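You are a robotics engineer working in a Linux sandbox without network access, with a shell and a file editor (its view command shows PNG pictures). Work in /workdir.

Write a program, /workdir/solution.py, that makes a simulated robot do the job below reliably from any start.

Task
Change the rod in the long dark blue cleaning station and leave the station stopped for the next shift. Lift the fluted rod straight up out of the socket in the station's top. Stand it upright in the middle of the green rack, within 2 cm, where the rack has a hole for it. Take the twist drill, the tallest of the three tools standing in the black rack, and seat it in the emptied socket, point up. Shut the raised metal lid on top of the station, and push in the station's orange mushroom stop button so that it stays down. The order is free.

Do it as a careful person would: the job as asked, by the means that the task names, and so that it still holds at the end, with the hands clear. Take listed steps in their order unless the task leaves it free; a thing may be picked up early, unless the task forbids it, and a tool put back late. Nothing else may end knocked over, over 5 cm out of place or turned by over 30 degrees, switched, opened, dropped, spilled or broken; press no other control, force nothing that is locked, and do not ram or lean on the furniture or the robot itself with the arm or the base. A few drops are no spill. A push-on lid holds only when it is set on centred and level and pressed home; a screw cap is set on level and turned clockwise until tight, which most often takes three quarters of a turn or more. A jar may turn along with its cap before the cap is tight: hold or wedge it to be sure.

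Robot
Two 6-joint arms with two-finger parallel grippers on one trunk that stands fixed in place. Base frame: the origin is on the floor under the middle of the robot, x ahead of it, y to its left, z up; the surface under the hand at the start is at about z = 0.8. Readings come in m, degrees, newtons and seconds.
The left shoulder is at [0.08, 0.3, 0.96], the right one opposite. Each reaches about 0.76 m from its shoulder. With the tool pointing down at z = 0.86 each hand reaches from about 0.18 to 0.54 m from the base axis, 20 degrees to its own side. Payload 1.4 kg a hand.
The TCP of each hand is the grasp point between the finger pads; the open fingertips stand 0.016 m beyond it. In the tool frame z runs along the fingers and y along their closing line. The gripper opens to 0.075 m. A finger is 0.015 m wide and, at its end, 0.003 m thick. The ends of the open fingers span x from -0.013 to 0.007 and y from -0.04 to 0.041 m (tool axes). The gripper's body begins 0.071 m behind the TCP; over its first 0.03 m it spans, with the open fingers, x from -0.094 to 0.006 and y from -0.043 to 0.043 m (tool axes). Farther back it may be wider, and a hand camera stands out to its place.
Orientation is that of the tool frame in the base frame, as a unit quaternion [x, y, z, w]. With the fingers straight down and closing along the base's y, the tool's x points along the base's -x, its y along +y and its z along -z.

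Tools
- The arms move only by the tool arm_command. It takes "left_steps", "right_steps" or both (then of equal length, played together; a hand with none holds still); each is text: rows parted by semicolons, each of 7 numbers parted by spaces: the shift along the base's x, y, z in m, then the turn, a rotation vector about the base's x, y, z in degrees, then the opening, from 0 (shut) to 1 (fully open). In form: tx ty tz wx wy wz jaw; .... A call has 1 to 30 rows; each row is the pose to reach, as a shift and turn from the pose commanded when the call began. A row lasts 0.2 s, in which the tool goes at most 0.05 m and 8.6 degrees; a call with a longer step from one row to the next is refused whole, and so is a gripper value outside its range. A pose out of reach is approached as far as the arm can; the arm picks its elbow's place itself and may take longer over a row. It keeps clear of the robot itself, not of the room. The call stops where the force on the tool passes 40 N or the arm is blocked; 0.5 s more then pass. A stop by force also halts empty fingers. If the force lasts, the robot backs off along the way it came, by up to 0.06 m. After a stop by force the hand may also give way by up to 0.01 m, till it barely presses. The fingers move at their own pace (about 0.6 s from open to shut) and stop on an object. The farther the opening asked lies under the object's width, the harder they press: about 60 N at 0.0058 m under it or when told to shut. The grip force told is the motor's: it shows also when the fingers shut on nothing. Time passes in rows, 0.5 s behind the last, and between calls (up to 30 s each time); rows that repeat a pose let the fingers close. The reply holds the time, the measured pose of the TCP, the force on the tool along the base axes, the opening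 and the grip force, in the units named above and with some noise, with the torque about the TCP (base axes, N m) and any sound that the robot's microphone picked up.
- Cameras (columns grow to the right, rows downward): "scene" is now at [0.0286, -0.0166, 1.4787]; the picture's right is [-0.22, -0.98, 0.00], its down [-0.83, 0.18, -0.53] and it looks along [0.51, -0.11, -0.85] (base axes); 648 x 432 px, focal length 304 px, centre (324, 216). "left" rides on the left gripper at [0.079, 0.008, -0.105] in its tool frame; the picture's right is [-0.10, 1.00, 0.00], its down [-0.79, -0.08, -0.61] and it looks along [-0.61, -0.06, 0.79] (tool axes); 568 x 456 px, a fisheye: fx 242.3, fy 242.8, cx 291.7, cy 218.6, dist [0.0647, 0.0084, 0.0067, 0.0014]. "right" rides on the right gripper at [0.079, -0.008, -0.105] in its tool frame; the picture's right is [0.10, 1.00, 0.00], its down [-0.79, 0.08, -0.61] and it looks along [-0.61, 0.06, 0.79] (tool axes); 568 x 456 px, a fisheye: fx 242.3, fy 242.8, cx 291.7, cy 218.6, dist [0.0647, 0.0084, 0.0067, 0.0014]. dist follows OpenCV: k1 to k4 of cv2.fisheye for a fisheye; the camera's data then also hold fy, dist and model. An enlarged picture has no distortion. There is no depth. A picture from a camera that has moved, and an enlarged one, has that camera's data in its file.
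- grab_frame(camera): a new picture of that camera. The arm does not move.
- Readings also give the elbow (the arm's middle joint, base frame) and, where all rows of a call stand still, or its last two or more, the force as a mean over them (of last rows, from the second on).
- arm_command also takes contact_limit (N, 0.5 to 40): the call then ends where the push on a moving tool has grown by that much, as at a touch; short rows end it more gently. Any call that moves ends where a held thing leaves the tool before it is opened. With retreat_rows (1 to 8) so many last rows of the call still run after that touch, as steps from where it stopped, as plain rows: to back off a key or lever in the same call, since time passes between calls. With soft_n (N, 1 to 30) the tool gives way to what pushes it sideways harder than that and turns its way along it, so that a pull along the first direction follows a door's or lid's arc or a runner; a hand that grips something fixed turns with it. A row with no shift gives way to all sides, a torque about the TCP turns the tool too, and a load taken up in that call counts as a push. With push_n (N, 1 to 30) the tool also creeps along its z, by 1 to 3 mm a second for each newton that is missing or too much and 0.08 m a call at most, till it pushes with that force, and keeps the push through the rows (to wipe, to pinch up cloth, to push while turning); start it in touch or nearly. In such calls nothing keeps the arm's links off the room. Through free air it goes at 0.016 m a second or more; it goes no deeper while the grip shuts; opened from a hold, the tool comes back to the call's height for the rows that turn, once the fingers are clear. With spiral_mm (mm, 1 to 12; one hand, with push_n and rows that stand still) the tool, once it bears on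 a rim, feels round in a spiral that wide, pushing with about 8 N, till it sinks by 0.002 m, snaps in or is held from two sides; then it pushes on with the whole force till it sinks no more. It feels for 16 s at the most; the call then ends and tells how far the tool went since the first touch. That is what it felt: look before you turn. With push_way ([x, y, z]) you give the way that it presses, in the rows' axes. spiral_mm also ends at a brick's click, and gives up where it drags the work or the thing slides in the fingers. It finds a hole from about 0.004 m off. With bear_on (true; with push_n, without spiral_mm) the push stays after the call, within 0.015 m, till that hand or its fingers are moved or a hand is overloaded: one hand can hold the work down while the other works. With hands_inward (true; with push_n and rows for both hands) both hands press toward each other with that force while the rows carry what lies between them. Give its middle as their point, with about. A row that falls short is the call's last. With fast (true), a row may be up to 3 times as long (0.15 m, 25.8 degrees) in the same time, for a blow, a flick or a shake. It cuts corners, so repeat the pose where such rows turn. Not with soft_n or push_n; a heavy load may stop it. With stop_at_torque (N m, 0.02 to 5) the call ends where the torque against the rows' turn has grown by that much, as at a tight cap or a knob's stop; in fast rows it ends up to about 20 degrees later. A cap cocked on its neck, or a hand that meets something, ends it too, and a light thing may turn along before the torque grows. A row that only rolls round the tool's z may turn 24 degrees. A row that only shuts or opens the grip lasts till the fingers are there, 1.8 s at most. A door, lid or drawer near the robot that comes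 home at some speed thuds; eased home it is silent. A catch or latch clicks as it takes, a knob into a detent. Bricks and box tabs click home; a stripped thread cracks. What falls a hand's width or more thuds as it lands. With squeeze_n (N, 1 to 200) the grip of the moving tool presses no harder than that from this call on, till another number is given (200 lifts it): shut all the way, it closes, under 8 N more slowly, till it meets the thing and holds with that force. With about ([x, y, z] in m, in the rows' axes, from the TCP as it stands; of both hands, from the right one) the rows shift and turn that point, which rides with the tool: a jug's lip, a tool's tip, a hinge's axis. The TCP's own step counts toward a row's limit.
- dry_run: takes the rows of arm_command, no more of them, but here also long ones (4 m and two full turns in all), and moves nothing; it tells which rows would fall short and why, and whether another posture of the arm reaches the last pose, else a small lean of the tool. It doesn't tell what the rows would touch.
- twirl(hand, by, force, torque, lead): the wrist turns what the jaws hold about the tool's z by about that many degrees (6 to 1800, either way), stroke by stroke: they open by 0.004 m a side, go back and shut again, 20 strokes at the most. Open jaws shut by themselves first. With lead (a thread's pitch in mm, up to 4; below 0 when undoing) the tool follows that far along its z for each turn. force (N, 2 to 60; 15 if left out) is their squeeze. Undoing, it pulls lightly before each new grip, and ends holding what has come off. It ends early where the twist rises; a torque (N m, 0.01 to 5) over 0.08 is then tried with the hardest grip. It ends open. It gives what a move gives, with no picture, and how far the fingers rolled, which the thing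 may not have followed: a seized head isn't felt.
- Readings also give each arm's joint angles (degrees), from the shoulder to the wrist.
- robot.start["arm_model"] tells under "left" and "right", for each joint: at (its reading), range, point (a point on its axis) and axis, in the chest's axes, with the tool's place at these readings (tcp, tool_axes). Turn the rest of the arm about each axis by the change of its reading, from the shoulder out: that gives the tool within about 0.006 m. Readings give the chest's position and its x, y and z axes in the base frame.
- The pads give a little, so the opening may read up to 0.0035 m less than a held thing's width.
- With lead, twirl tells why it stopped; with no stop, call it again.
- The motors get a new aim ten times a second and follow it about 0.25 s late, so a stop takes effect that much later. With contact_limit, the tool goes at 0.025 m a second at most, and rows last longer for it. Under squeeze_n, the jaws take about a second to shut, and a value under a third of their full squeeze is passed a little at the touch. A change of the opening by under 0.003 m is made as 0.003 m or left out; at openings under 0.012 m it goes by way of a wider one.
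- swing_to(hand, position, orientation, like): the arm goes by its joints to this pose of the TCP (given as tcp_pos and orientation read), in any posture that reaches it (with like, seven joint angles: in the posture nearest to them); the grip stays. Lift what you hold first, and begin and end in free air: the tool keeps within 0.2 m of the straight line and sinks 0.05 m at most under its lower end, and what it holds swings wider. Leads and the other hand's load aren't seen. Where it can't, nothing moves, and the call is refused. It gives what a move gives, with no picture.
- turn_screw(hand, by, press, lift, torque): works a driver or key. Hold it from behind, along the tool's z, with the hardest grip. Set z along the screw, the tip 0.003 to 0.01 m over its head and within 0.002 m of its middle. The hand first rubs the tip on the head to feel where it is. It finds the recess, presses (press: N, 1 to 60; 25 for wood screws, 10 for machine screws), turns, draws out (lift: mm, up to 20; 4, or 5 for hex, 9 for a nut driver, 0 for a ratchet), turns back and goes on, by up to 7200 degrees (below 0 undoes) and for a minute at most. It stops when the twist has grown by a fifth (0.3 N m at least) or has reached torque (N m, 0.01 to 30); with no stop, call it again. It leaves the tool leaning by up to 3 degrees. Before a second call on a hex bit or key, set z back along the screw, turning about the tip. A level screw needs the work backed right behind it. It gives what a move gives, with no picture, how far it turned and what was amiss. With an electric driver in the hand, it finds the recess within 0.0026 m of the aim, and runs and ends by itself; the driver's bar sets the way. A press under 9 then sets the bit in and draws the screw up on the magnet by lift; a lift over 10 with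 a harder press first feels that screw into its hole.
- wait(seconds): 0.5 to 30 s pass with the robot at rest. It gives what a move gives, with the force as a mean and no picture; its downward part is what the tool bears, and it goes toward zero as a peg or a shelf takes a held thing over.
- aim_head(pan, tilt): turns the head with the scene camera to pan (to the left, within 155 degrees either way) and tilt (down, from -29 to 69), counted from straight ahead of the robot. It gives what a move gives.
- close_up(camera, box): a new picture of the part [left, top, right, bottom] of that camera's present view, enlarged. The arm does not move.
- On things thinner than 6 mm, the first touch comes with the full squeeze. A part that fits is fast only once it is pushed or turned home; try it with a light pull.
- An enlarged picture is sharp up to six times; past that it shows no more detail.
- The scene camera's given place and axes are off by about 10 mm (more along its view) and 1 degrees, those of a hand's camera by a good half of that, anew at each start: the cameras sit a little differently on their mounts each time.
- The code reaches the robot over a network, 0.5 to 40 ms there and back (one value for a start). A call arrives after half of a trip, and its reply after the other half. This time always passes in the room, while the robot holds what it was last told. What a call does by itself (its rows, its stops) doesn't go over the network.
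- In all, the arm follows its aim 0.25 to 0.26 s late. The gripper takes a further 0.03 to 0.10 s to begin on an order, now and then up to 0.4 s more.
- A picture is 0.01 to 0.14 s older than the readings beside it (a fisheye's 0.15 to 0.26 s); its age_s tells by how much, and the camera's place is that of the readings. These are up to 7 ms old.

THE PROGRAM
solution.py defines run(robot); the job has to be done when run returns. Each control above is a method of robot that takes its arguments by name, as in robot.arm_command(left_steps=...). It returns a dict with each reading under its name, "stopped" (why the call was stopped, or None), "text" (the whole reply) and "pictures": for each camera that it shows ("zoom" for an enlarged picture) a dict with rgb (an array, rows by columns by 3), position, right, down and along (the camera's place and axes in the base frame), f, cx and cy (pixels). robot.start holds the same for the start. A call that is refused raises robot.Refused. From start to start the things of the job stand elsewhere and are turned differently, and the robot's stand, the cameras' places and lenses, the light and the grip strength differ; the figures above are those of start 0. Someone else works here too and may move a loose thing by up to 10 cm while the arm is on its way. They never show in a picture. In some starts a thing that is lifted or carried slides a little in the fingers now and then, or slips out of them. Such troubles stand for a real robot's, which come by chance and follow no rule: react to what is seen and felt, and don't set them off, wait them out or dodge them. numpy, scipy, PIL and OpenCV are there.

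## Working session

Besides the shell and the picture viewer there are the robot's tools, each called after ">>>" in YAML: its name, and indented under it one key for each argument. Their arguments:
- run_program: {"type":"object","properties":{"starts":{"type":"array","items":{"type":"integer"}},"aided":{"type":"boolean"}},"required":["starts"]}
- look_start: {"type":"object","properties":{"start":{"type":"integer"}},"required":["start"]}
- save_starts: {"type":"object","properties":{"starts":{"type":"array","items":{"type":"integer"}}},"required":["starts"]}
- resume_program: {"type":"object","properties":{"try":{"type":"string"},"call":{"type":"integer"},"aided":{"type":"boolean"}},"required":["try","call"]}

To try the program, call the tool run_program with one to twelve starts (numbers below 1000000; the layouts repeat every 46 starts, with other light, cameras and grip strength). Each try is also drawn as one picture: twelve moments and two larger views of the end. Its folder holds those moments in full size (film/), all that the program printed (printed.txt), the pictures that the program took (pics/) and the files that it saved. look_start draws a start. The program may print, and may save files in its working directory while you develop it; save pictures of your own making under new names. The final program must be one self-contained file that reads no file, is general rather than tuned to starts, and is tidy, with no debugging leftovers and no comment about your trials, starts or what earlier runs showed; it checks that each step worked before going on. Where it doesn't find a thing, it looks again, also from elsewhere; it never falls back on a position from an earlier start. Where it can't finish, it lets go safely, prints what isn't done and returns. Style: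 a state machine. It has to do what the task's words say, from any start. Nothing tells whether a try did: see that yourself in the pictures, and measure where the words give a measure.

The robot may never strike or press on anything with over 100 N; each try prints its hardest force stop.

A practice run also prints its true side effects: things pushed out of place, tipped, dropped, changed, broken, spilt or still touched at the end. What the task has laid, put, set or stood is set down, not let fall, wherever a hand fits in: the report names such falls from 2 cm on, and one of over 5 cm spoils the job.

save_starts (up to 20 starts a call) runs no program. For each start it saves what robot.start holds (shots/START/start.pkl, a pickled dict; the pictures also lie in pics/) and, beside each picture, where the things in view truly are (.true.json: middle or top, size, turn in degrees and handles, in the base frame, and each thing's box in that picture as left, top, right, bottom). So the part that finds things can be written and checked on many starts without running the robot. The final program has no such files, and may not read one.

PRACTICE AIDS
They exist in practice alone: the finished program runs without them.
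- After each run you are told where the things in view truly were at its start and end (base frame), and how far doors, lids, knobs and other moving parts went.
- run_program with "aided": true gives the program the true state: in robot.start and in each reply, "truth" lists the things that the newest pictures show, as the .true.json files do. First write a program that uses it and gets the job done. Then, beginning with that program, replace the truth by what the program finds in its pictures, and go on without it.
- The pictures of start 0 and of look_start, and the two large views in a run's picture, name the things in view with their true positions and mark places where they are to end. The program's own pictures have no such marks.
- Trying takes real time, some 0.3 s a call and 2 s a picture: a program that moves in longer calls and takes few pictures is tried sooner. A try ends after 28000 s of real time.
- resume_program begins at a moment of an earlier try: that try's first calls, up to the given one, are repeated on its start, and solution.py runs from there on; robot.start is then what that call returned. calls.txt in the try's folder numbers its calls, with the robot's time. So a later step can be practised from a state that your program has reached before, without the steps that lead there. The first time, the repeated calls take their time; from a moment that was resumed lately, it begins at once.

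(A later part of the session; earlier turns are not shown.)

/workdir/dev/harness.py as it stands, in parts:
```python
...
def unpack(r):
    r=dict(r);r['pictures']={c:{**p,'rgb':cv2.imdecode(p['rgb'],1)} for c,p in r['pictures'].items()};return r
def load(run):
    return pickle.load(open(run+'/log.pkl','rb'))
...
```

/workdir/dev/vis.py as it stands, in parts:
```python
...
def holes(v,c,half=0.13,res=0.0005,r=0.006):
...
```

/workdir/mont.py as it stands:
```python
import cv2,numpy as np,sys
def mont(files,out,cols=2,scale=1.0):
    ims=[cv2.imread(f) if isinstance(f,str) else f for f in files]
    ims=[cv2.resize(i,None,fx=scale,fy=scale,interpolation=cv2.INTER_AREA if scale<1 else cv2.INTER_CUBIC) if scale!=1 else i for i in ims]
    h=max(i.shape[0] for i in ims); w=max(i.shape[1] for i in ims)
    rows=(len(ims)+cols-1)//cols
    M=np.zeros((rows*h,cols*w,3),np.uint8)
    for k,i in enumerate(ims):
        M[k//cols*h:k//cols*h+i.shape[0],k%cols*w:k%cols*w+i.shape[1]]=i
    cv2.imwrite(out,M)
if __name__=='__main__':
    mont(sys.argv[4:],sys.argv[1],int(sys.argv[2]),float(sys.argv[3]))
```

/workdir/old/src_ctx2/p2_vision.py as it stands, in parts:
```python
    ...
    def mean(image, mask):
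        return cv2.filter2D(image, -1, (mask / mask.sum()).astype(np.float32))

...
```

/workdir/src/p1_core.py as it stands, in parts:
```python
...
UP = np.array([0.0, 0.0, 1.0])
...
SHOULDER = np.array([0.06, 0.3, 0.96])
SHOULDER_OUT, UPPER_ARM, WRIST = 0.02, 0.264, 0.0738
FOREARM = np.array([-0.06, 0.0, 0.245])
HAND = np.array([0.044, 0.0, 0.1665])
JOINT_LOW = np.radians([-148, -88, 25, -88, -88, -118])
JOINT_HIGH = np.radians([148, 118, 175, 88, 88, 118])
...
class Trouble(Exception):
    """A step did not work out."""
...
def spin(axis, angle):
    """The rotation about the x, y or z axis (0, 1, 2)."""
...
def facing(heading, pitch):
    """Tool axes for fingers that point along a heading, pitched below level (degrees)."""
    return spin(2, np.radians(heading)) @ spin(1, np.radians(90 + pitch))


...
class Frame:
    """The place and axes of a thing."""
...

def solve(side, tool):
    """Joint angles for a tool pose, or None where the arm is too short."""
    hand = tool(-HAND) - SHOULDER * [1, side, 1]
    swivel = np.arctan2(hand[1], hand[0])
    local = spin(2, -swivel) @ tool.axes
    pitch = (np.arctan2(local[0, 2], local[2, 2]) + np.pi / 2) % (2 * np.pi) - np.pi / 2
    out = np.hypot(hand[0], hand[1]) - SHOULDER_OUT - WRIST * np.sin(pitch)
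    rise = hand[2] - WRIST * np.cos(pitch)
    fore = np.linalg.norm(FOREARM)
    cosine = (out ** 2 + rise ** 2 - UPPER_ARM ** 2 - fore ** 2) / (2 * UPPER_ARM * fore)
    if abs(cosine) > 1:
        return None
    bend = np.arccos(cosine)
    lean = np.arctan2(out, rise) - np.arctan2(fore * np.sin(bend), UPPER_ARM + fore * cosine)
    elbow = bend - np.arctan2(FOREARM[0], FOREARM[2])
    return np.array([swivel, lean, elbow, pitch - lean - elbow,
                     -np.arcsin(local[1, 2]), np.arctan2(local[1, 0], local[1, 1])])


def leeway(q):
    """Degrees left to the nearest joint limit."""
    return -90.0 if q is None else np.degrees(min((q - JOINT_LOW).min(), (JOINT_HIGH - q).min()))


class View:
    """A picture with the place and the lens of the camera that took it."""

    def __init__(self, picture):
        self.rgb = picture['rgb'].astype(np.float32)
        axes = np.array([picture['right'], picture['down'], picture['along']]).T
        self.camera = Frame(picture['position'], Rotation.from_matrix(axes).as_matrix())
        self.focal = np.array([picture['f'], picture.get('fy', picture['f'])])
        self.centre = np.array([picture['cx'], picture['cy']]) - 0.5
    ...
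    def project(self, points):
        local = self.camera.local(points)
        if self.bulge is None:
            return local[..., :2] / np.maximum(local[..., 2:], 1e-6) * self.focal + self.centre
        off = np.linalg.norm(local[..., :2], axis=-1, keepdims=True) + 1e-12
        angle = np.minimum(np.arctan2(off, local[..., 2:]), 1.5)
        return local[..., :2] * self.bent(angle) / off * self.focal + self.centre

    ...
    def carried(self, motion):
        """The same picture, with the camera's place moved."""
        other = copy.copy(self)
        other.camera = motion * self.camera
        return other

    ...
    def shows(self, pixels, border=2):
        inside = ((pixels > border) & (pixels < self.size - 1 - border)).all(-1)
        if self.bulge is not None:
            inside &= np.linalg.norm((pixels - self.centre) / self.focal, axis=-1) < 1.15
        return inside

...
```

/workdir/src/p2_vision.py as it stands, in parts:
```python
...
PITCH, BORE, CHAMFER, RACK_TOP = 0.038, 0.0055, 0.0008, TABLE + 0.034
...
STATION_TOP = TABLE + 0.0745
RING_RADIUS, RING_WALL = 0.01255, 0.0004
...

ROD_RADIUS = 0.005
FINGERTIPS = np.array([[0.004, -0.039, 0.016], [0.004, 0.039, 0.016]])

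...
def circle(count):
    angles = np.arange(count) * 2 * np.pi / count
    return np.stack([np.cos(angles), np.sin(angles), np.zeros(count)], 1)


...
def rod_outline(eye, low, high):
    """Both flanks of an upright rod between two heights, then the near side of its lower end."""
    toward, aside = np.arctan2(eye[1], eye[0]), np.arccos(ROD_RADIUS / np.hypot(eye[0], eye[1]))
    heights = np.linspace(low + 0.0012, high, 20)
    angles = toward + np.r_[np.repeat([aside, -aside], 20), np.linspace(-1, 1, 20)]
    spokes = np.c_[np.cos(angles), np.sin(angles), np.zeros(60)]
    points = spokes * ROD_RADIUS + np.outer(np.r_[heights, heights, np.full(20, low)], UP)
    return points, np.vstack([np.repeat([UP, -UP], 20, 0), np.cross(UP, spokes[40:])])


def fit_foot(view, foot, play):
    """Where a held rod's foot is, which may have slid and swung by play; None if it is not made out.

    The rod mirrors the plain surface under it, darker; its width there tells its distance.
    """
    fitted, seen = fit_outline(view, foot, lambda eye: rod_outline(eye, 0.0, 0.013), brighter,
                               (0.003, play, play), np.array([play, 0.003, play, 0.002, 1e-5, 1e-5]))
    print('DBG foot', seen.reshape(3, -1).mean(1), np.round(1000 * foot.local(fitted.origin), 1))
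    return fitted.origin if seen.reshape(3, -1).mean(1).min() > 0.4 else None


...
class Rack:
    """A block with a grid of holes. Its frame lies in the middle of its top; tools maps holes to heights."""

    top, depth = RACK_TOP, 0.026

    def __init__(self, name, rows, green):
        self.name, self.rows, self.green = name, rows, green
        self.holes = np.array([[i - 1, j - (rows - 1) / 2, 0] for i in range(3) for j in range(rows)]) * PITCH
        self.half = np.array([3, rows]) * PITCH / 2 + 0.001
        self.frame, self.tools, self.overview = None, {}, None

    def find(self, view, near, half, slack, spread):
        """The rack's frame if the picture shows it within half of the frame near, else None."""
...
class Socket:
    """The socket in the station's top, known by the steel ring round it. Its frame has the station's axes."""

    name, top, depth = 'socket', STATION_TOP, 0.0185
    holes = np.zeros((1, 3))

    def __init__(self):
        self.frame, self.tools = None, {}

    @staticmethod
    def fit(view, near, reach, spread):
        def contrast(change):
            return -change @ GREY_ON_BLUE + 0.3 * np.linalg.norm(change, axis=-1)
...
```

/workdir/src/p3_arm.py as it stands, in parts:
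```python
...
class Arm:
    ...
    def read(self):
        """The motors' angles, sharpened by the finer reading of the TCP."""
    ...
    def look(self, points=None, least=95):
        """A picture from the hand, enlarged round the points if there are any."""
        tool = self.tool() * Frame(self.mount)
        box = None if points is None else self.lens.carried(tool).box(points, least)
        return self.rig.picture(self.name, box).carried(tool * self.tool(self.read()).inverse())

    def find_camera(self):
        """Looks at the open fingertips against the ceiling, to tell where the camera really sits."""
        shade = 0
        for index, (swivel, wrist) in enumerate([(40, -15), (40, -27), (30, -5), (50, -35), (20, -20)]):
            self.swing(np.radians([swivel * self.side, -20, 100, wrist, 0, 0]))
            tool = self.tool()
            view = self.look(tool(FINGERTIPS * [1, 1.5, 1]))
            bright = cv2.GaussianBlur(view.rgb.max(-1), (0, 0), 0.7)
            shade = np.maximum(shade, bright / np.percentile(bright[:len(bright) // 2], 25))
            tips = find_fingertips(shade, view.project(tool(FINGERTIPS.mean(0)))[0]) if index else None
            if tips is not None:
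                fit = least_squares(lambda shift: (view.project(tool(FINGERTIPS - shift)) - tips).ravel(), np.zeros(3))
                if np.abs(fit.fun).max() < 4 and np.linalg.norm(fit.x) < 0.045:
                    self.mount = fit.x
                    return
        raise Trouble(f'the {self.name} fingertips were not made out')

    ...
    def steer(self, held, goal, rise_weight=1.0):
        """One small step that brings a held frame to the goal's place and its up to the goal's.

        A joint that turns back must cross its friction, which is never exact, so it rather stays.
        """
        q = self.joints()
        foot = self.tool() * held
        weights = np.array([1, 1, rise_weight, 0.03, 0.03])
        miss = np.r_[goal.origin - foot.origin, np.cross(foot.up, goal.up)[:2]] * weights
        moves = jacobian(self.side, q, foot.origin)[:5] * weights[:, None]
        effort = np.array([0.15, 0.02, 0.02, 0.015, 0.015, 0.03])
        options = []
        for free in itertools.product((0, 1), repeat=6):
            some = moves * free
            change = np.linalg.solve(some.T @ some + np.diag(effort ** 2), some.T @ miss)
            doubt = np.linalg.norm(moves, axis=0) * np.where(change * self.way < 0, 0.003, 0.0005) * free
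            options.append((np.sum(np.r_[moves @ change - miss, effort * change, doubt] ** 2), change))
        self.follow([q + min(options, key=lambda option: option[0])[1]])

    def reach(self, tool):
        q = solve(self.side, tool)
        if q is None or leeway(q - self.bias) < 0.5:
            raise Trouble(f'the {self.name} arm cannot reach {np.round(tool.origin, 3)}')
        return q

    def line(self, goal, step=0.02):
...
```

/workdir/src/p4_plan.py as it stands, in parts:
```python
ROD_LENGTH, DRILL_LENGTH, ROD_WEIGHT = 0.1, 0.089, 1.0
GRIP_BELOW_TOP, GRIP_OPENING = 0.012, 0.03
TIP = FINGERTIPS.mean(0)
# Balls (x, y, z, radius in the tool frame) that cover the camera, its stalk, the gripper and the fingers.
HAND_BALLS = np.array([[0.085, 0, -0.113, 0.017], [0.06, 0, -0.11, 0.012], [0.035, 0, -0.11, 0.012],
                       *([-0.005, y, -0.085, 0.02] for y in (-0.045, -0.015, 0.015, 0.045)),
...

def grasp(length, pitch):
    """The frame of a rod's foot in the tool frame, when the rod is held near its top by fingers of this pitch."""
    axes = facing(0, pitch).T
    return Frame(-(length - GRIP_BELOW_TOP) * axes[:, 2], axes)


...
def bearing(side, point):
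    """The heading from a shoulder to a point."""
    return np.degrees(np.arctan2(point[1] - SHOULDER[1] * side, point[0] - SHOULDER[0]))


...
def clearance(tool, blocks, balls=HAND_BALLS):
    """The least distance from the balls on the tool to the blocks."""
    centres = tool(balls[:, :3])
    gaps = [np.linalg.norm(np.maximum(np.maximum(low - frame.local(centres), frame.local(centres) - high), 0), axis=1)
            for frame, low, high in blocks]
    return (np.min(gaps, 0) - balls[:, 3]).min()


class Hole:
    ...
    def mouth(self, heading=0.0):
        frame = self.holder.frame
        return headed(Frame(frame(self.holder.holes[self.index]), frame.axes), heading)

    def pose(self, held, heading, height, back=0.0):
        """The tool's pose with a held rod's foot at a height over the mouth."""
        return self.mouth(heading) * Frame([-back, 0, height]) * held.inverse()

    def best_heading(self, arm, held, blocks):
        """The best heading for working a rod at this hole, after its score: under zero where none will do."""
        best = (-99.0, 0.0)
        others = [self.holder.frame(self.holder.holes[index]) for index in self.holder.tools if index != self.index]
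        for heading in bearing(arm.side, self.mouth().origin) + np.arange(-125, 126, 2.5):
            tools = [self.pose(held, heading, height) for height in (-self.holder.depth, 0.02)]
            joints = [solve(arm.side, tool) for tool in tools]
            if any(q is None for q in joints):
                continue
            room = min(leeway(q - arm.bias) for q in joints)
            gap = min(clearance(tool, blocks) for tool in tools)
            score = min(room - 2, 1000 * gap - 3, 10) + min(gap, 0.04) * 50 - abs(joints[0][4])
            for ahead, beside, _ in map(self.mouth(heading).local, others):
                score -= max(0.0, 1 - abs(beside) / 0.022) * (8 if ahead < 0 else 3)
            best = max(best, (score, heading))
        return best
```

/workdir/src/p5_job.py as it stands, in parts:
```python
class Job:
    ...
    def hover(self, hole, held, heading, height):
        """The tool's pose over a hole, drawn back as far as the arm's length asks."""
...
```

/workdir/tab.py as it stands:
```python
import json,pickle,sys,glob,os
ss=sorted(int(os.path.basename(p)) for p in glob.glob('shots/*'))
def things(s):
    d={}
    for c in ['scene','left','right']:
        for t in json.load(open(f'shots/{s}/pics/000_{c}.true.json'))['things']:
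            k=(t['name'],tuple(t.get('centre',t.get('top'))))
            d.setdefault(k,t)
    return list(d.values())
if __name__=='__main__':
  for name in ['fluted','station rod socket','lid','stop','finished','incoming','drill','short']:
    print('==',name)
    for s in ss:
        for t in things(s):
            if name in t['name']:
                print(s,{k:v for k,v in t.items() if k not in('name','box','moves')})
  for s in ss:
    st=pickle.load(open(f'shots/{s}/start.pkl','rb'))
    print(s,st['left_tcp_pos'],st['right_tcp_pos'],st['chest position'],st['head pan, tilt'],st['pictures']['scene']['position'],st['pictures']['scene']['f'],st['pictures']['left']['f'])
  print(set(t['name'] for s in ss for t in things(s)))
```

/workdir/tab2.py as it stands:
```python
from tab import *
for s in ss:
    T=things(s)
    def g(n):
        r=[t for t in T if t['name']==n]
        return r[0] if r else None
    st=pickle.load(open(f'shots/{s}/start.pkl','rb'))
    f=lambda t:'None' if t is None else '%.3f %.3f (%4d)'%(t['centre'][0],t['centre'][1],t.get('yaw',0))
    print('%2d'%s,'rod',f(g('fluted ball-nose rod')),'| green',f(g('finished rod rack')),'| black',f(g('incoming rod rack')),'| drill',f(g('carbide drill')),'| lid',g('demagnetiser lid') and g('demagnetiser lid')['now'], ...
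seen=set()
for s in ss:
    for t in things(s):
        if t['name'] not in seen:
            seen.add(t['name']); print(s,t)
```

```bash
cd /workdir; python3 - <<'E'
import json,glob,collections
names=collections.Counter()
for s in range(46):
    T={}
    for f in glob.glob(f'shots/{s}/pics/*.true.json'):
        t=json.load(open(f));t=t['things'] if isinstance(t,dict) else t
        for x in t:T[x['name']]=x
    for k,x in T.items():names[k]+=1
    if s==1:
        for k,x in T.items():print({a:b for a,b in x.items() if a!='box'})
print(names)
E
python3 tab2.py | head -50; python3 mont.py pics/m.png 2 1 shots/1/pics/000_scene.png shots/25/pics/000_scene.png shots/12/pics/000_scene.png shots/33/pics/000_scene.png
```

```text
{'name': 'fluted ball-nose rod', 'centre': [0.742, 0.061, 0.906], 'size': [0.01, 0.01, 0.1], 'yaw': 0.0, 'tilt': 0, 'foot_top_z': [0.856, 0.956]}
{'name': 'finished rod rack', 'centre': [0.28, 0.128, 0.817], 'size': [0.116, 0.116, 0.034], 'yaw': 49.0, 'tilt': 0, 'foot_top_z': [0.8, 0.834]}
{'name': 'carbide drill', 'centre': [0.366, -0.119, 0.852], 'size': [0.01, 0.01, 0.089], 'yaw': 141.0, 'tilt': 0, 'foot_top_z': [0.808, 0.897]}
{'name': 'station rod socket', 'top': [0.742, 0.061, 0.856], 'size': [0.011, 0.011], 'yaw': 0.0}
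{'name': 'demagnetiser lid', 'centre': [0.764, 0.01, 0.946], 'handles': [[0.764, 0.035, 1.014]], 'moves': 'turns', 'axis': [-1.0, 0.0, 0.0], 'pivot': [0.725, -0.004, 0.878], 'now': 105.0, 'shut_open': [0.0, 105.0]}
{'name': 'station emergency stop', 'centre': [0.696, -0.337, 0.899], 'handles': [[0.696, -0.337, 0.904]], 'moves': 'slides', 'axis': [0.0, 0.0, -1.0], 'now': 0.0, 'shut_open': [0.0, 0.006]}
{'name': 'thick end mill', 'centre': [0.451, 0.348, 0.81], 'size': [0.012, 0.012, 0.083], 'yaw': -90.0, 'tilt': 90, 'foot_top_z': [0.803, 0.817]}
{'name': 'red rod tray', 'centre': [0.451, 0.36, 0.808], 'size': [0.135, 0.112, 0.016], 'yaw': 0.0, 'tilt': 0, 'foot_top_z': [0.8, 0.816]}
{'name': 'green rod tray', 'centre': [0.451, 0.22, 0.808], 'size': [0.135, 0.112, 0.016], 'yaw': 0.0, 'tilt': 0, 'foot_top_z': [0.8, 0.816]}
{'name': 'grey rod tray', 'centre': [0.535, -0.32, 0.808], 'size': [0.135, 0.112, 0.016], 'yaw': 0.0, 'tilt': 0, 'foot_top_z': [0.8, 0.816]}
{'name': 'carbide rod blank', 'centre': [0.535, -0.358, 0.809], 'size': [0.01, 0.01, 0.1], 'yaw': -90.0, 'tilt': 90, 'foot_top_z': [0.803, 0.815]}
{'name': 'short end mill', 'centre': [0.328, -0.081, 0.844], 'size': [0.01, 0.01, 0.072], 'yaw': 47.0, 'tilt': 0, 'foot_top_z': [0.808, 0.88]}
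{'name': 'incoming rod rack', 'centre': [0.366, -0.1, 0.817], 'size': [0.116, 0.154, 0.034], 'yaw': 0.0, 'tilt': 0, 'foot_top_z': [0.8, 0.834]}
Counter({'fluted ball-nose rod': 46, 'finished rod rack': 46, 'carbide drill': 46, 'demagnetiser lid': 46, 'station emergency stop': 46, 'short end mill': 46, 'incoming rod rack': 45, 'station rod socket': 44, 'green rod tray': 43, 'grey rod tray': 43, 'carbide rod blank': 43, 'red rod tray': 41, 'thick end mill': 40, 'tube cap': 11, 'packing tube': 7, 'gauge lifting lever': 6, 'tube stand': 4, 'blow button': 3, 'stop button': 3})
 0 rod 0.742 0.061 (   0) | green 0.242 0.174 (  -6) | black 0.337 -0.100 (   0) | drill 0.337 -0.119 ( 141) | lid 105.0 | L [0.4, 0.3, 0.89] R [0.4, -0.3, 0.88]
 1 rod 0.742 0.061 (   0) | green 0.280 0.128 (  49) | black 0.366 -0.100 (   0) | drill 0.366 -0.119 ( 141) | lid 105.0 | L [0.39, 0.3, 0.89] R [0.4, -0.3, 0.88]
 2 rod 0.742 0.061 (   0) | green 0.308 0.120 ( 165) | black 0.408 -0.100 (   0) | drill 0.408 -0.119 ( 141) | lid 105.0 | L [0.4, 0.3, 0.89] R [0.4, -0.3, 0.88]
 3 rod 0.742 0.061 (   0) | green 0.291 0.109 (  98) | black 0.358 -0.100 (   0) | drill 0.358 -0.119 ( 141) | lid 105.0 | L [0.4, 0.3, 0.89] R [0.4, -0.3, 0.88]
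 4 rod 0.742 0.261 (   0) | green 0.400 0.257 (  96) | black 0.371 0.100 (   0) | drill 0.371 0.081 ( 141) | lid 105.0 | L [0.4, 0.3, 0.89] R [0.4, -0.3, 0.88]
 5 rod 0.742 0.461 (   0) | green 0.339 0.482 ( -78) | black 0.450 0.264 (   0) | drill 0.450 0.245 ( 141) | lid 105.0 | L [0.4, 0.3, 0.89] R [0.4, -0.3, 0.88]
 6 rod 0.742 0.061 (   0) | green 0.373 0.115 ( 126) | black 0.450 -0.165 (   0) | drill 0.450 -0.184 ( 141) | lid 105.0 | L [0.4, 0.3, 0.89] R [0.4, -0.3, 0.88]
 7 rod 0.742 0.061 (   0) | green 0.254 0.073 ( 105) | black 0.271 -0.100 (   0) | drill 0.271 -0.119 ( 141) | lid 105.0 | L [0.4, 0.3, 0.89] R [0.4, -0.3, 0.88]
 8 rod 0.742 0.311 (   0) | green 0.453 0.308 (  91) | black 0.403 0.150 (   0) | drill 0.403 0.131 ( 141) | lid 105.0 | L [0.4, 0.3, 0.88] R [0.4, -0.3, 0.88]
 9 rod 0.742 0.211 (   0) | green 0.377 0.270 (  25) | black 0.450 -0.023 (   0) | drill 0.450 -0.042 ( 141) | lid 105.0 | L [0.39, 0.3, 0.89] R [0.4, -0.3, 0.88]
10 rod 0.742 0.261 (   0) | green 0.406 0.266 ( 179) | black 0.332 0.100 (   0) | drill 0.332 0.081 ( 141) | lid 105.0 | L [0.4, 0.3, 0.89] R [0.4, -0.3, 0.88]
11 rod 0.742 0.061 (   0) | green 0.349 0.056 ( -98) | black 0.450 -0.165 (   0) | drill 0.450 -0.184 ( 141) | lid 105.0 | L [0.39, 0.3, 0.89] R [0.4, -0.3, 0.88]
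12 rod 0.742 -0.139 (   0) | green 0.274 -0.101 (  97) | black 0.370 -0.294 (   2) | drill 0.371 -0.313 ( 143) | lid 105.0 | L [0.4, 0.3, 0.89] R [0.4, -0.3, 0.88]
13 rod 0.742 0.061 (   0) | green 0.364 0.076 ( 159) | black 0.415 -0.100 (   0) | drill 0.415 -0.119 ( 141) | lid 105.0 | L [0.4, 0.3, 0.89] R [0.4, -0.3, 0.88]
14 rod 0.742 0.161 (   0) | green 0.411 0.106 (  73) | black 0.450 -0.072 (   0) | drill 0.450 -0.091 ( 141) | lid 105.0 | L [0.4, 0.3, 0.89] R [0.4, -0.3, 0.88]
15 rod 0.742 0.061 (   0) | green 0.370 0.223 (  93) | black 0.450 -0.025 (   0) | drill 0.450 -0.044 ( 141) | lid 105.0 | L [0.31, 0.3, 0.89] R [0.4, -0.3, 0.88]
16 rod 0.742 0.061 (   0) | green 0.260 0.119 (-156) | black 0.362 -0.100 (   0) | drill 0.362 -0.119 ( 141) | lid 105.0 | L [0.4, 0.3, 0.89] R [0.4, -0.3, 0.88]
17 rod 0.742 0.061 (   0) | green 0.379 0.089 (  91) | black 0.336 -0.100 (   0) | drill 0.336 -0.119 ( 141) | lid 105.0 | L [0.4, 0.3, 0.89] R [0.4, -0.3, 0.88]
18 rod 0.742 0.061 (   0) | green 0.290 0.156 (-167) | black 0.382 -0.100 (   0) | drill 0.382 -0.119 ( 141) | lid 105.0 | L [0.4, 0.3, 0.89] R [0.39, -0.3, 0.88]
19 rod 0.742 0.161 (   0) | green 0.368 0.171 ( 151) | black 0.450 -0.035 (   0) | drill 0.450 -0.054 ( 141) | lid 105.0 | L [0.4, 0.3, 0.89] R [0.4, -0.3, 0.89]
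20 rod 0.742 0.361 (   0) | green 0.349 0.541 ( -39) | black 0.450 0.275 (   0) | drill 0.450 0.256 ( 141) | lid 105.0 | L [0.4, 0.3, 0.89] R [0.4, -0.3, 0.88]
21 rod 0.742 0.261 (   0) | green 0.455 0.275 ( -93) | black 0.351 0.100 (   0) | drill 0.351 0.081 ( 141) | lid 105.0 | L [0.4, 0.3, 0.89] R [0.4, -0.3, 0.88]
22 rod 0.742 0.461 (   0) | green 0.251 0.564 (  44) | black 0.327 0.300 (   0) | drill 0.327 0.281 ( 141) | lid 105.0 | L [0.4, 0.3, 0.89] R [0.4, -0.3, 0.88]
23 rod 0.742 0.211 (   0) | green 0.326 0.225 (-104) | black 0.287 0.050 (   0) | drill 0.287 0.031 ( 141) | lid 105.0 | L [0.4, 0.3, 0.89] R [0.4, -0.3, 0.88]
24 rod 0.742 0.211 (   0) | green 0.420 0.292 (  90) | black 0.450 0.108 (   0) | drill 0.450 0.089 ( 141) | lid 105.0 | L [0.4, 0.3, 0.89] R [0.4, -0.3, 0.88]
25 rod 0.792 0.311 (   0) | green 0.461 0.315 (  18) | black 0.433 0.150 (   0) | drill 0.433 0.131 ( 141) | lid 105.0 | L [0.4, 0.3, 0.89] R [0.4, -0.3, 0.88]
26 rod 0.742 0.211 (   0) | green 0.401 0.252 ( -72) | black 0.450 0.082 (   0) | drill 0.450 0.063 ( 141) | lid 105.0 | L [0.39, 0.3, 0.89] R [0.39, -0.3, 0.89]
27 rod 0.742 0.061 (   0) | green 0.290 0.073 ( -78) | black 0.259 -0.100 (   0) | drill 0.259 -0.119 ( 141) | lid 105.0 | L [0.4, 0.3, 0.89] R [0.4, -0.3, 0.88]
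28 rod 0.742 0.461 (   0) | green 0.303 0.499 (  22) | black None | drill 0.406 0.281 ( 141) | lid 105.0 | L [0.2, 0.62, 0.89] R [0.4, -0.3, 0.88]
29 rod 0.792 0.311 (   0) | green 0.285 0.329 (  85) | black 0.336 0.150 (   0) | drill 0.336 0.131 ( 141) | lid 105.0 | L [0.4, 0.3, 0.89] R [0.4, -0.3, 0.88]
30 rod 0.742 0.261 (   0) | green 0.378 0.275 ( -14) | black 0.320 0.100 (   0) | drill 0.320 0.081 ( 141) | lid 105.0 | L [0.4, 0.3, 0.89] R [0.4, -0.3, 0.88]
31 rod 0.742 0.061 (   0) | green 0.350 0.069 ( -72) | black 0.278 -0.100 (   0) | drill 0.278 -0.119 ( 141) | lid 105.0 | L [0.4, 0.3, 0.88] R [0.4, -0.3, 0.88]
32 rod 0.742 0.311 (   0) | green 0.406 0.410 ( 172) | black 0.450 0.227 (   0) | drill 0.450 0.208 ( 141) | lid 105.0 | L [0.4, 0.3, 0.89] R [0.4, -0.3, 0.88]
33 rod 0.742 0.311 (   0) | green 0.342 0.294 ( -50) | black 0.450 0.104 (   0) | drill 0.450 0.085 ( 141) | lid 105.0 | L [0.4, 0.3, 0.89] R [0.4, -0.3, 0.88]
34 rod 0.742 0.161 (   0) | green 0.394 0.175 ( -80) | black 0.408 0.000 (   0) | drill 0.408 -0.019 ( 141) | lid 105.0 | L [0.4, 0.3, 0.89] R [0.4, -0.3, 0.88]
35 rod 0.742 0.061 (   0) | green 0.308 0.159 (-128) | black 0.450 -0.055 (   0) | drill 0.450 -0.074 ( 141) | lid 105.0 | L [0.4, 0.3, 0.88] R [0.4, -0.3, 0.88]
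36 rod 0.742 0.061 (   0) | green 0.338 0.073 (-173) | black 0.316 -0.100 (   0) | drill 0.316 -0.119 ( 141) | lid 105.0 | L [0.39, 0.3, 0.89] R [0.4, -0.3, 0.88]
37 rod 0.742 0.061 (   0) | green 0.346 0.170 ( -96) | black 0.450 -0.027 (   0) | drill 0.450 -0.046 ( 141) | lid 105.0 | L [0.4, 0.3, 0.89] R [0.39, -0.3, 0.88]
38 rod 0.742 0.061 (   0) | green 0.328 0.173 (  35) | black 0.418 -0.100 (   0) | drill 0.418 -0.119 ( 141) | lid 105.0 | L [0.4, 0.3, 0.89] R [0.4, -0.3, 0.88]
39 rod 0.742 0.061 (   0) | green 0.350 0.214 (  32) | black 0.450 -0.055 (   0) | drill 0.450 -0.074 ( 141) | lid 105.0 | L [0.4, 0.3, 0.89] R [0.4, -0.3, 0.88]
40 rod 0.742 0.211 (   0) | green 0.389 0.223 ( -15) | black 0.322 0.050 (   0) | drill 0.322 0.031 ( 141) | lid 105.0 | L [0.4, 0.3, 0.89] R [0.4, -0.3, 0.88]
41 rod 0.742 0.061 (   0) | green 0.317 0.081 (-177) | black 0.264 -0.100 (   0) | drill 0.264 -0.119 ( 141) | lid 105.0 | L [0.39, 0.3, 0.89] R [0.4, -0.3, 0.88]
42 rod 0.742 -0.139 (   0) | green 0.258 -0.105 (  61) | black 0.347 -0.300 (   0) | drill 0.347 -0.319 ( 141) | lid 105.0 | L [0.39, 0.3, 0.89] R [0.4, -0.3, 0.89]
43 rod 0.742 0.061 (   0) | green 0.376 0.107 (  28) | black 0.450 -0.144 (   0) | drill 0.450 -0.163 ( 141) | lid 105.0 | L [0.4, 0.3, 0.89] R [0.4, -0.3, 0.88]
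44 rod 0.742 0.311 (   0) | green 0.438 0.323 (-115) | black 0.376 0.150 (   0) | drill 0.376 0.131 ( 141) | lid 105.0 | L [0.4, 0.3, 0.89] R [0.4, -0.3, 0.88]
45 rod 0.742 0.161 (   0) | green 0.341 0.157 (  76) | black 0.450 -0.070 (   0) | drill 0.450 -0.089 ( 141) | lid 105.0 | L [0.4, 0.3, 0.88] R [0.4, -0.3, 0.88]
0 {'name': 'fluted ball-nose rod', 'centre': [0.742, 0.061, 0.906], 'size': [0.01, 0.01, 0.1], 'yaw': 0.0, 'tilt': 0, 'foot_top_z': [0.856, 0.956], 'box': [235, 96, 245, 122]}
0 {'name': 'finished rod rack', 'centre': [0.242, 0.174, 0.817], 'size': [0.116, 0.116, 0.034], 'yaw': -6.0, 'tilt': 0, 'foot_top_z': [0.8, 0.834], 'box': [183, 275, 244, 339]}
0 {'name': 'carbide drill', 'centre': [0.337, -0.119, 0.852], 'size': [0.01, 0.01, 0.089], 'yaw': 141.0, 'tilt': 0, 'foot_top_z': [0.808, 0.897], 'box': [335, 224, 340, 240]}
0 {'name': 'station rod socket', 'top': [0.742, 0.061, 0.856], 'size': [0.011, 0.011], 'yaw': 0.0}Exception ignored on flushing sys.stdout:
BrokenPipeError: [Errno 32] Broken pipe
```

View /workdir/pics/m.png

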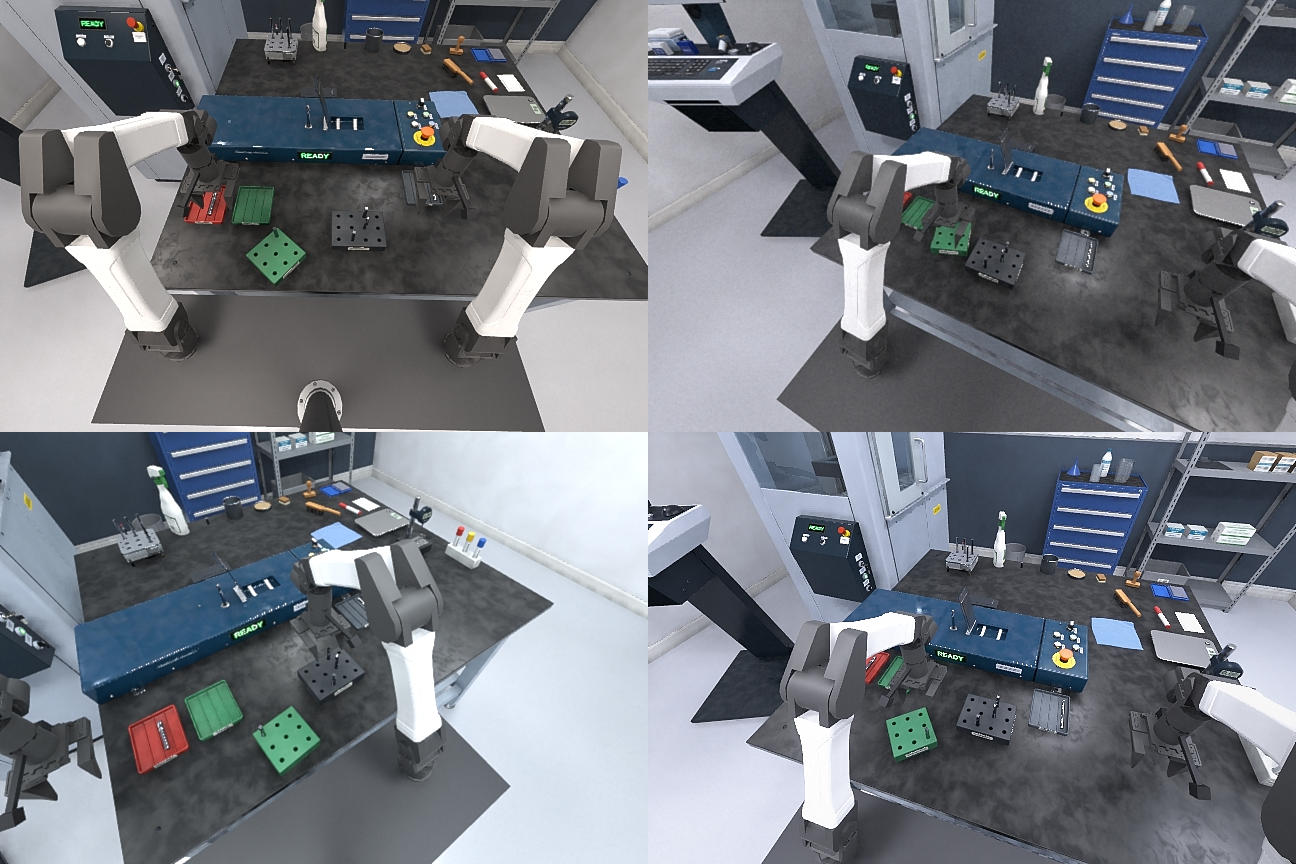

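```bash
cd /workdir; ls runs/018_start12/film runs/018_start8/film; python3 - <<'E'
import cv2
im=cv2.imread('/workdir/runs/018_start12/film.png');print(im.shape)
E
cd dev; python3 - <<'E'
from walk import *
st,log=load('/workdir/runs/018_start12')
im=unpack(log[78][2])['pictures']['right']['rgb'][...,::-1]
im2=unpack(log[82][2])['pictures']['zoom']['rgb'][...,::-1]
a=cv2.resize(im2[180:456,140:416],None,fx=3,fy=3,interpolation=cv2.INTER_CUBIC)
import glob
f=cv2.imread(sorted(glob.glob('/workdir/runs/018_start12/film/*'))[8]);print(f.shape)
f=cv2.resize(f,(int(f.shape[1]*828/f.shape[0]),828))
cv2.imwrite('/workdir/pics/m.png',np.hstack([a,f]))
E
```

```text
runs/018_start12/film:
00_0s.png
01_21s.png
02_24s.png
03_26s.png
04_45s.png
05_57s.png
06_74s.png
07_85s.png
08_103s.png
09_121s.png
10_136s.png
11_152s.png

runs/018_start8/film:
00_0s.png
01_21s.png
02_26s.png
03_27s.png
04_47s.png
05_68s.png
06_84s.png
07_103s.png
08_124s.png
09_149s.png
10_175s.png
11_199s.png
(1000, 1280, 3)
(400, 640, 3)
```

View /workdir/pics/m.png

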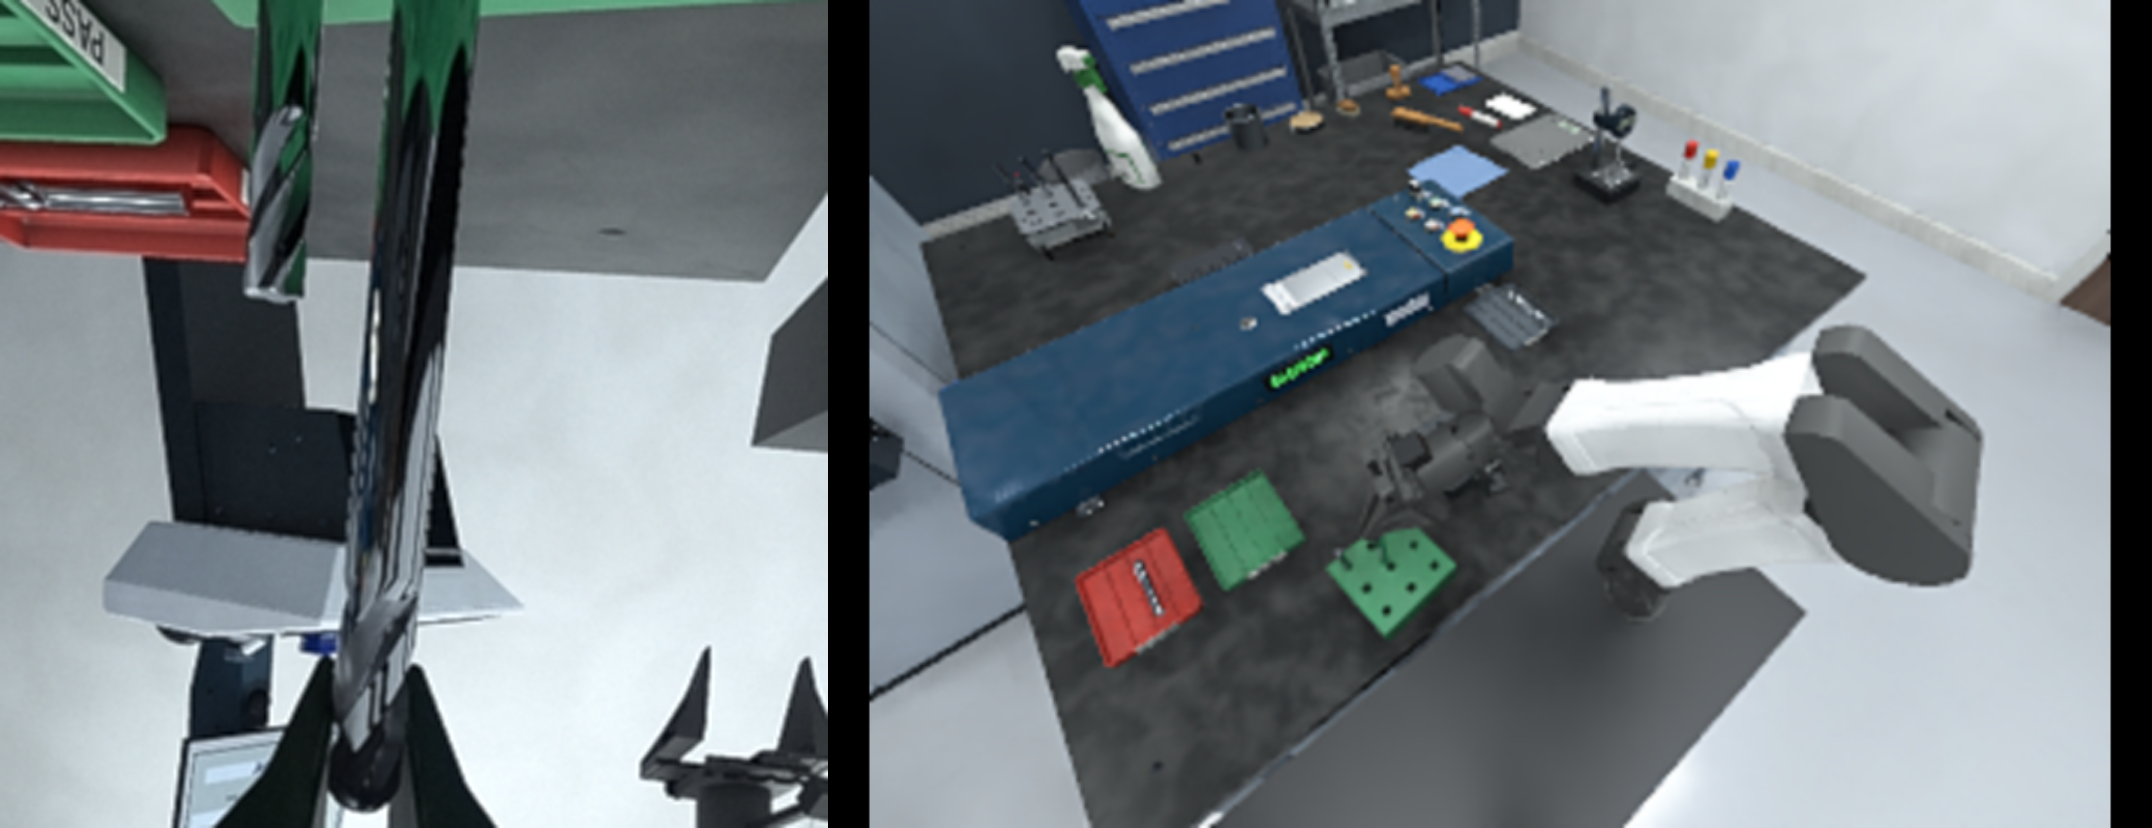

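```bash
cd /workdir; cp -r src old/src_ctx3; python3 - <<'E'
import re
def sub(f,a,b,n=1):
    s=open(f).read();assert s.count(a)>=1,(f,a);s=s.replace(a,b) if n==0 else s.replace(a,b,n);open(f,'w').write(s)
f='src/p1_core.py'
s=open(f).read()
i=s.index('def solve(');j=s.index('class View')
s=s[:i]+'''def solve(side, tool):
    """The joint angles that come nearest to a tool pose, and how much farther the arm could stretch."""
    hand = tool(-HAND) - SHOULDER * [1, side, 1]
    swivel = np.arctan2(hand[1], hand[0])
    local = spin(2, -swivel) @ tool.axes
    pitch = (np.arctan2(local[0, 2], local[2, 2]) + np.pi / 2) % (2 * np.pi) - np.pi / 2
    out = np.hypot(hand[0], hand[1]) - SHOULDER_OUT - WRIST * np.sin(pitch)
    rise = hand[2] - WRIST * np.cos(pitch)
    fore, crank = np.linalg.norm(FOREARM), np.arctan2(FOREARM[0], FOREARM[2])
    longest = np.linalg.norm(UPPER_ARM * UP + spin(1, JOINT_LOW[2]) @ FOREARM)
    span = min(np.hypot(out, rise), longest)
    bend = np.arccos(max((span ** 2 - UPPER_ARM ** 2 - fore ** 2) / (2 * UPPER_ARM * fore), -1))
    lean = np.arctan2(out, rise) - np.arctan2(fore * np.sin(bend), UPPER_ARM + fore * np.cos(bend))
    q = [swivel, lean, bend - crank, pitch - lean - bend + crank,
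         -np.arcsin(local[1, 2]), np.arctan2(local[1, 0], local[1, 1])]
    return np.array(q), longest - np.hypot(out, rise)


'''+s[j:]
open(f,'w').write(s)

f='src/p2_vision.py'
sub(f,"ROD_RADIUS = 0.005\n","ROD_RADIUS, ROD_CHAMFER = 0.005, 0.0005\n")
sub(f,"""    points = spokes * ROD_RADIUS + np.outer(np.r_[heights, heights, np.full(20, low)], UP)
""","""    radii = np.repeat([ROD_RADIUS, ROD_RADIUS - ROD_CHAMFER], [40, 20])
    points = spokes * radii[:, None] + np.outer(np.r_[heights, heights, np.full(20, low)], UP)
""")
sub(f,"lambda eye: rod_outline(eye, 0.0, 0.013)","lambda eye: rod_outline(eye, 0.0, 0.01)")
sub(f,"mean(1).min() > 0.4 else None","mean(1).min() > 0.3 else None")

f='src/p3_arm.py'
sub(f,'''    def reach(self, tool):
        q = solve(self.side, tool)
        if q is None or leeway(q - self.bias) < 0.5:
            raise Trouble(f'the {self.name} arm cannot reach {np.round(tool.origin, 3)}')
        return q
''','''    def leeway(self, tool):
        """Degrees left to a joint's limit at a pose, or millimetres to the arm's full stretch, if that is less."""
        q, spare = solve(self.side, tool)
        left = np.r_[np.delete(q - self.bias - JOINT_LOW, 2), JOINT_HIGH - q + self.bias]
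        return min(np.degrees(left.min()), 1000 * spare)

    def reach(self, tool):
        if self.leeway(tool) < -6:
            raise Trouble(f'the {self.name} arm cannot reach {np.round(tool.origin, 3)}')
        return np.clip(solve(self.side, tool)[0], JOINT_LOW + self.bias, JOINT_HIGH + self.bias)
''')
sub(f,'''            options.append((np.sum(np.r_[moves @ change - miss, effort * change, doubt] ** 2), change))
''','''            beyond = change * np.where(change < 0, q - self.bias + change < JOINT_LOW, q - self.bias + change > JOINT_HIGH)
            options.append((np.sum(np.r_[moves @ change - miss, effort * change, doubt, beyond] ** 2), change))
''')
sub(f,'''        tool = self.tool() * Frame(self.mount)
        box = None if points is None else self.lens.carried(tool).box(points, least)
''','''        tool = self.tool() * Frame(self.mount)
        box = None if points is None else self.lens.carried(tool).box(points, least)
''')
sub(f,'''    def find_camera(self):''','''    def would_see(self, tool, points):
        lens = self.lens.carried(tool * Frame(self.mount))
        return lens.shows(lens.project(points)).all()

    def find_camera(self):''')

f='src/p4_plan.py'
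sub(f,"GRIP_BELOW_TOP, GRIP_OPENING = 0.012, 0.03","GRIP_BELOW_TOP, GRIP_OPENING = 0.012, 0.03")
sub(f,"[0.085, 0, -0.113, 0.017]","[0.085, 0, -0.113, 0.015]")
sub(f,'''def grasp(length, pitch):
    """The frame of a rod's foot in the tool frame, when the rod is held near its top by fingers of this pitch."""
    axes = facing(0, pitch).T
    return Frame(-(length - GRIP_BELOW_TOP) * axes[:, 2], axes)
''','''def grasp(length, pitch, ahead=0.0):
    """The frame of a rod's foot in the tool frame, when fingers of this pitch hold it near its top, ahead of the TCP."""
    axes = facing(0, pitch).T
    return Frame(ahead * UP - (length - GRIP_BELOW_TOP) * axes[:, 2], axes)
''')
s=open(f).read();i=s.index('    def best_heading')
s=s[:i]+'''    def hover(self, arm, held, heading, height, watching=False):
        """The tool's pose over the hole, drawn back as far as the arm's length asks, or the camera's view of it."""
        rim = self.mouth()(circle(8) * self.holder.rim)
        for back in np.arange(0, 0.06, 0.003):
            tool = self.pose(held, heading, max(height - watching * 0.3 * back, min(height, 0.014)), back)
            if solve(arm.side, tool)[1] > 0.003 and (not watching or arm.would_see(tool, rim)):
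                break
        return tool

    def best_heading(self, arm, held, blocks):
        """The best heading for working a rod at this hole, after its score: under zero where it gets tight."""
        best = (-99.0, 0.0)
        others = [self.holder.frame(self.holder.holes[index]) for index in self.holder.tools if index != self.index]
        for heading in bearing(arm.side, self.mouth().origin) + np.arange(-125, 126, 2.5):
            tools = [self.pose(held, heading, height) for height in (0.006, -self.holder.depth)]
            room = min(arm.leeway(tool) for tool in tools) - 2
            if room < -15:
                continue
            tools.append(self.hover(arm, held, heading, 0.022, watching=True))
            gap = min(clearance(tool, blocks) for tool in tools)
            score = min(room, 1000 * gap, 10) + min(gap, 0.04) * 50 - abs(solve(arm.side, tools[0])[0][4])
            for ahead, beside, _ in map(self.mouth(heading).local, others):
                score -= max(0.0, 1 - abs(beside) / 0.022) * (8 if ahead < 0 else 3)
            best = max(best, (score, heading))
        return best
'''
open(f,'w').write(s)
sub('src/p2_vision.py',"    top, depth = RACK_TOP, 0.026\n","    top, depth, rim = RACK_TOP, 0.026, BORE\n")
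sub('src/p2_vision.py',"    name, top, depth = 'socket', STATION_TOP, 0.0185\n","    name, top, depth, rim = 'socket', STATION_TOP, 0.0185, RING_RADIUS\n")
E
grep -n "leeway\|solve(" src/p5_job.py
```

```text
59:            q = solve(arm.side, Frame(point - back * level(heading) + height * UP, facing(heading, pitch)))
60:            if q is not None and leeway(q - arm.bias) > 4:
68:            q = solve(self.worker.side, tool)
69:            if q is not None and leeway(q - self.worker.bias) > (3 + 100 * back):
309:            if leeway(solve(arm.side, over(0.06))) > 10:
350:                if leeway(solve(arm.side, tool)) > 4:
```

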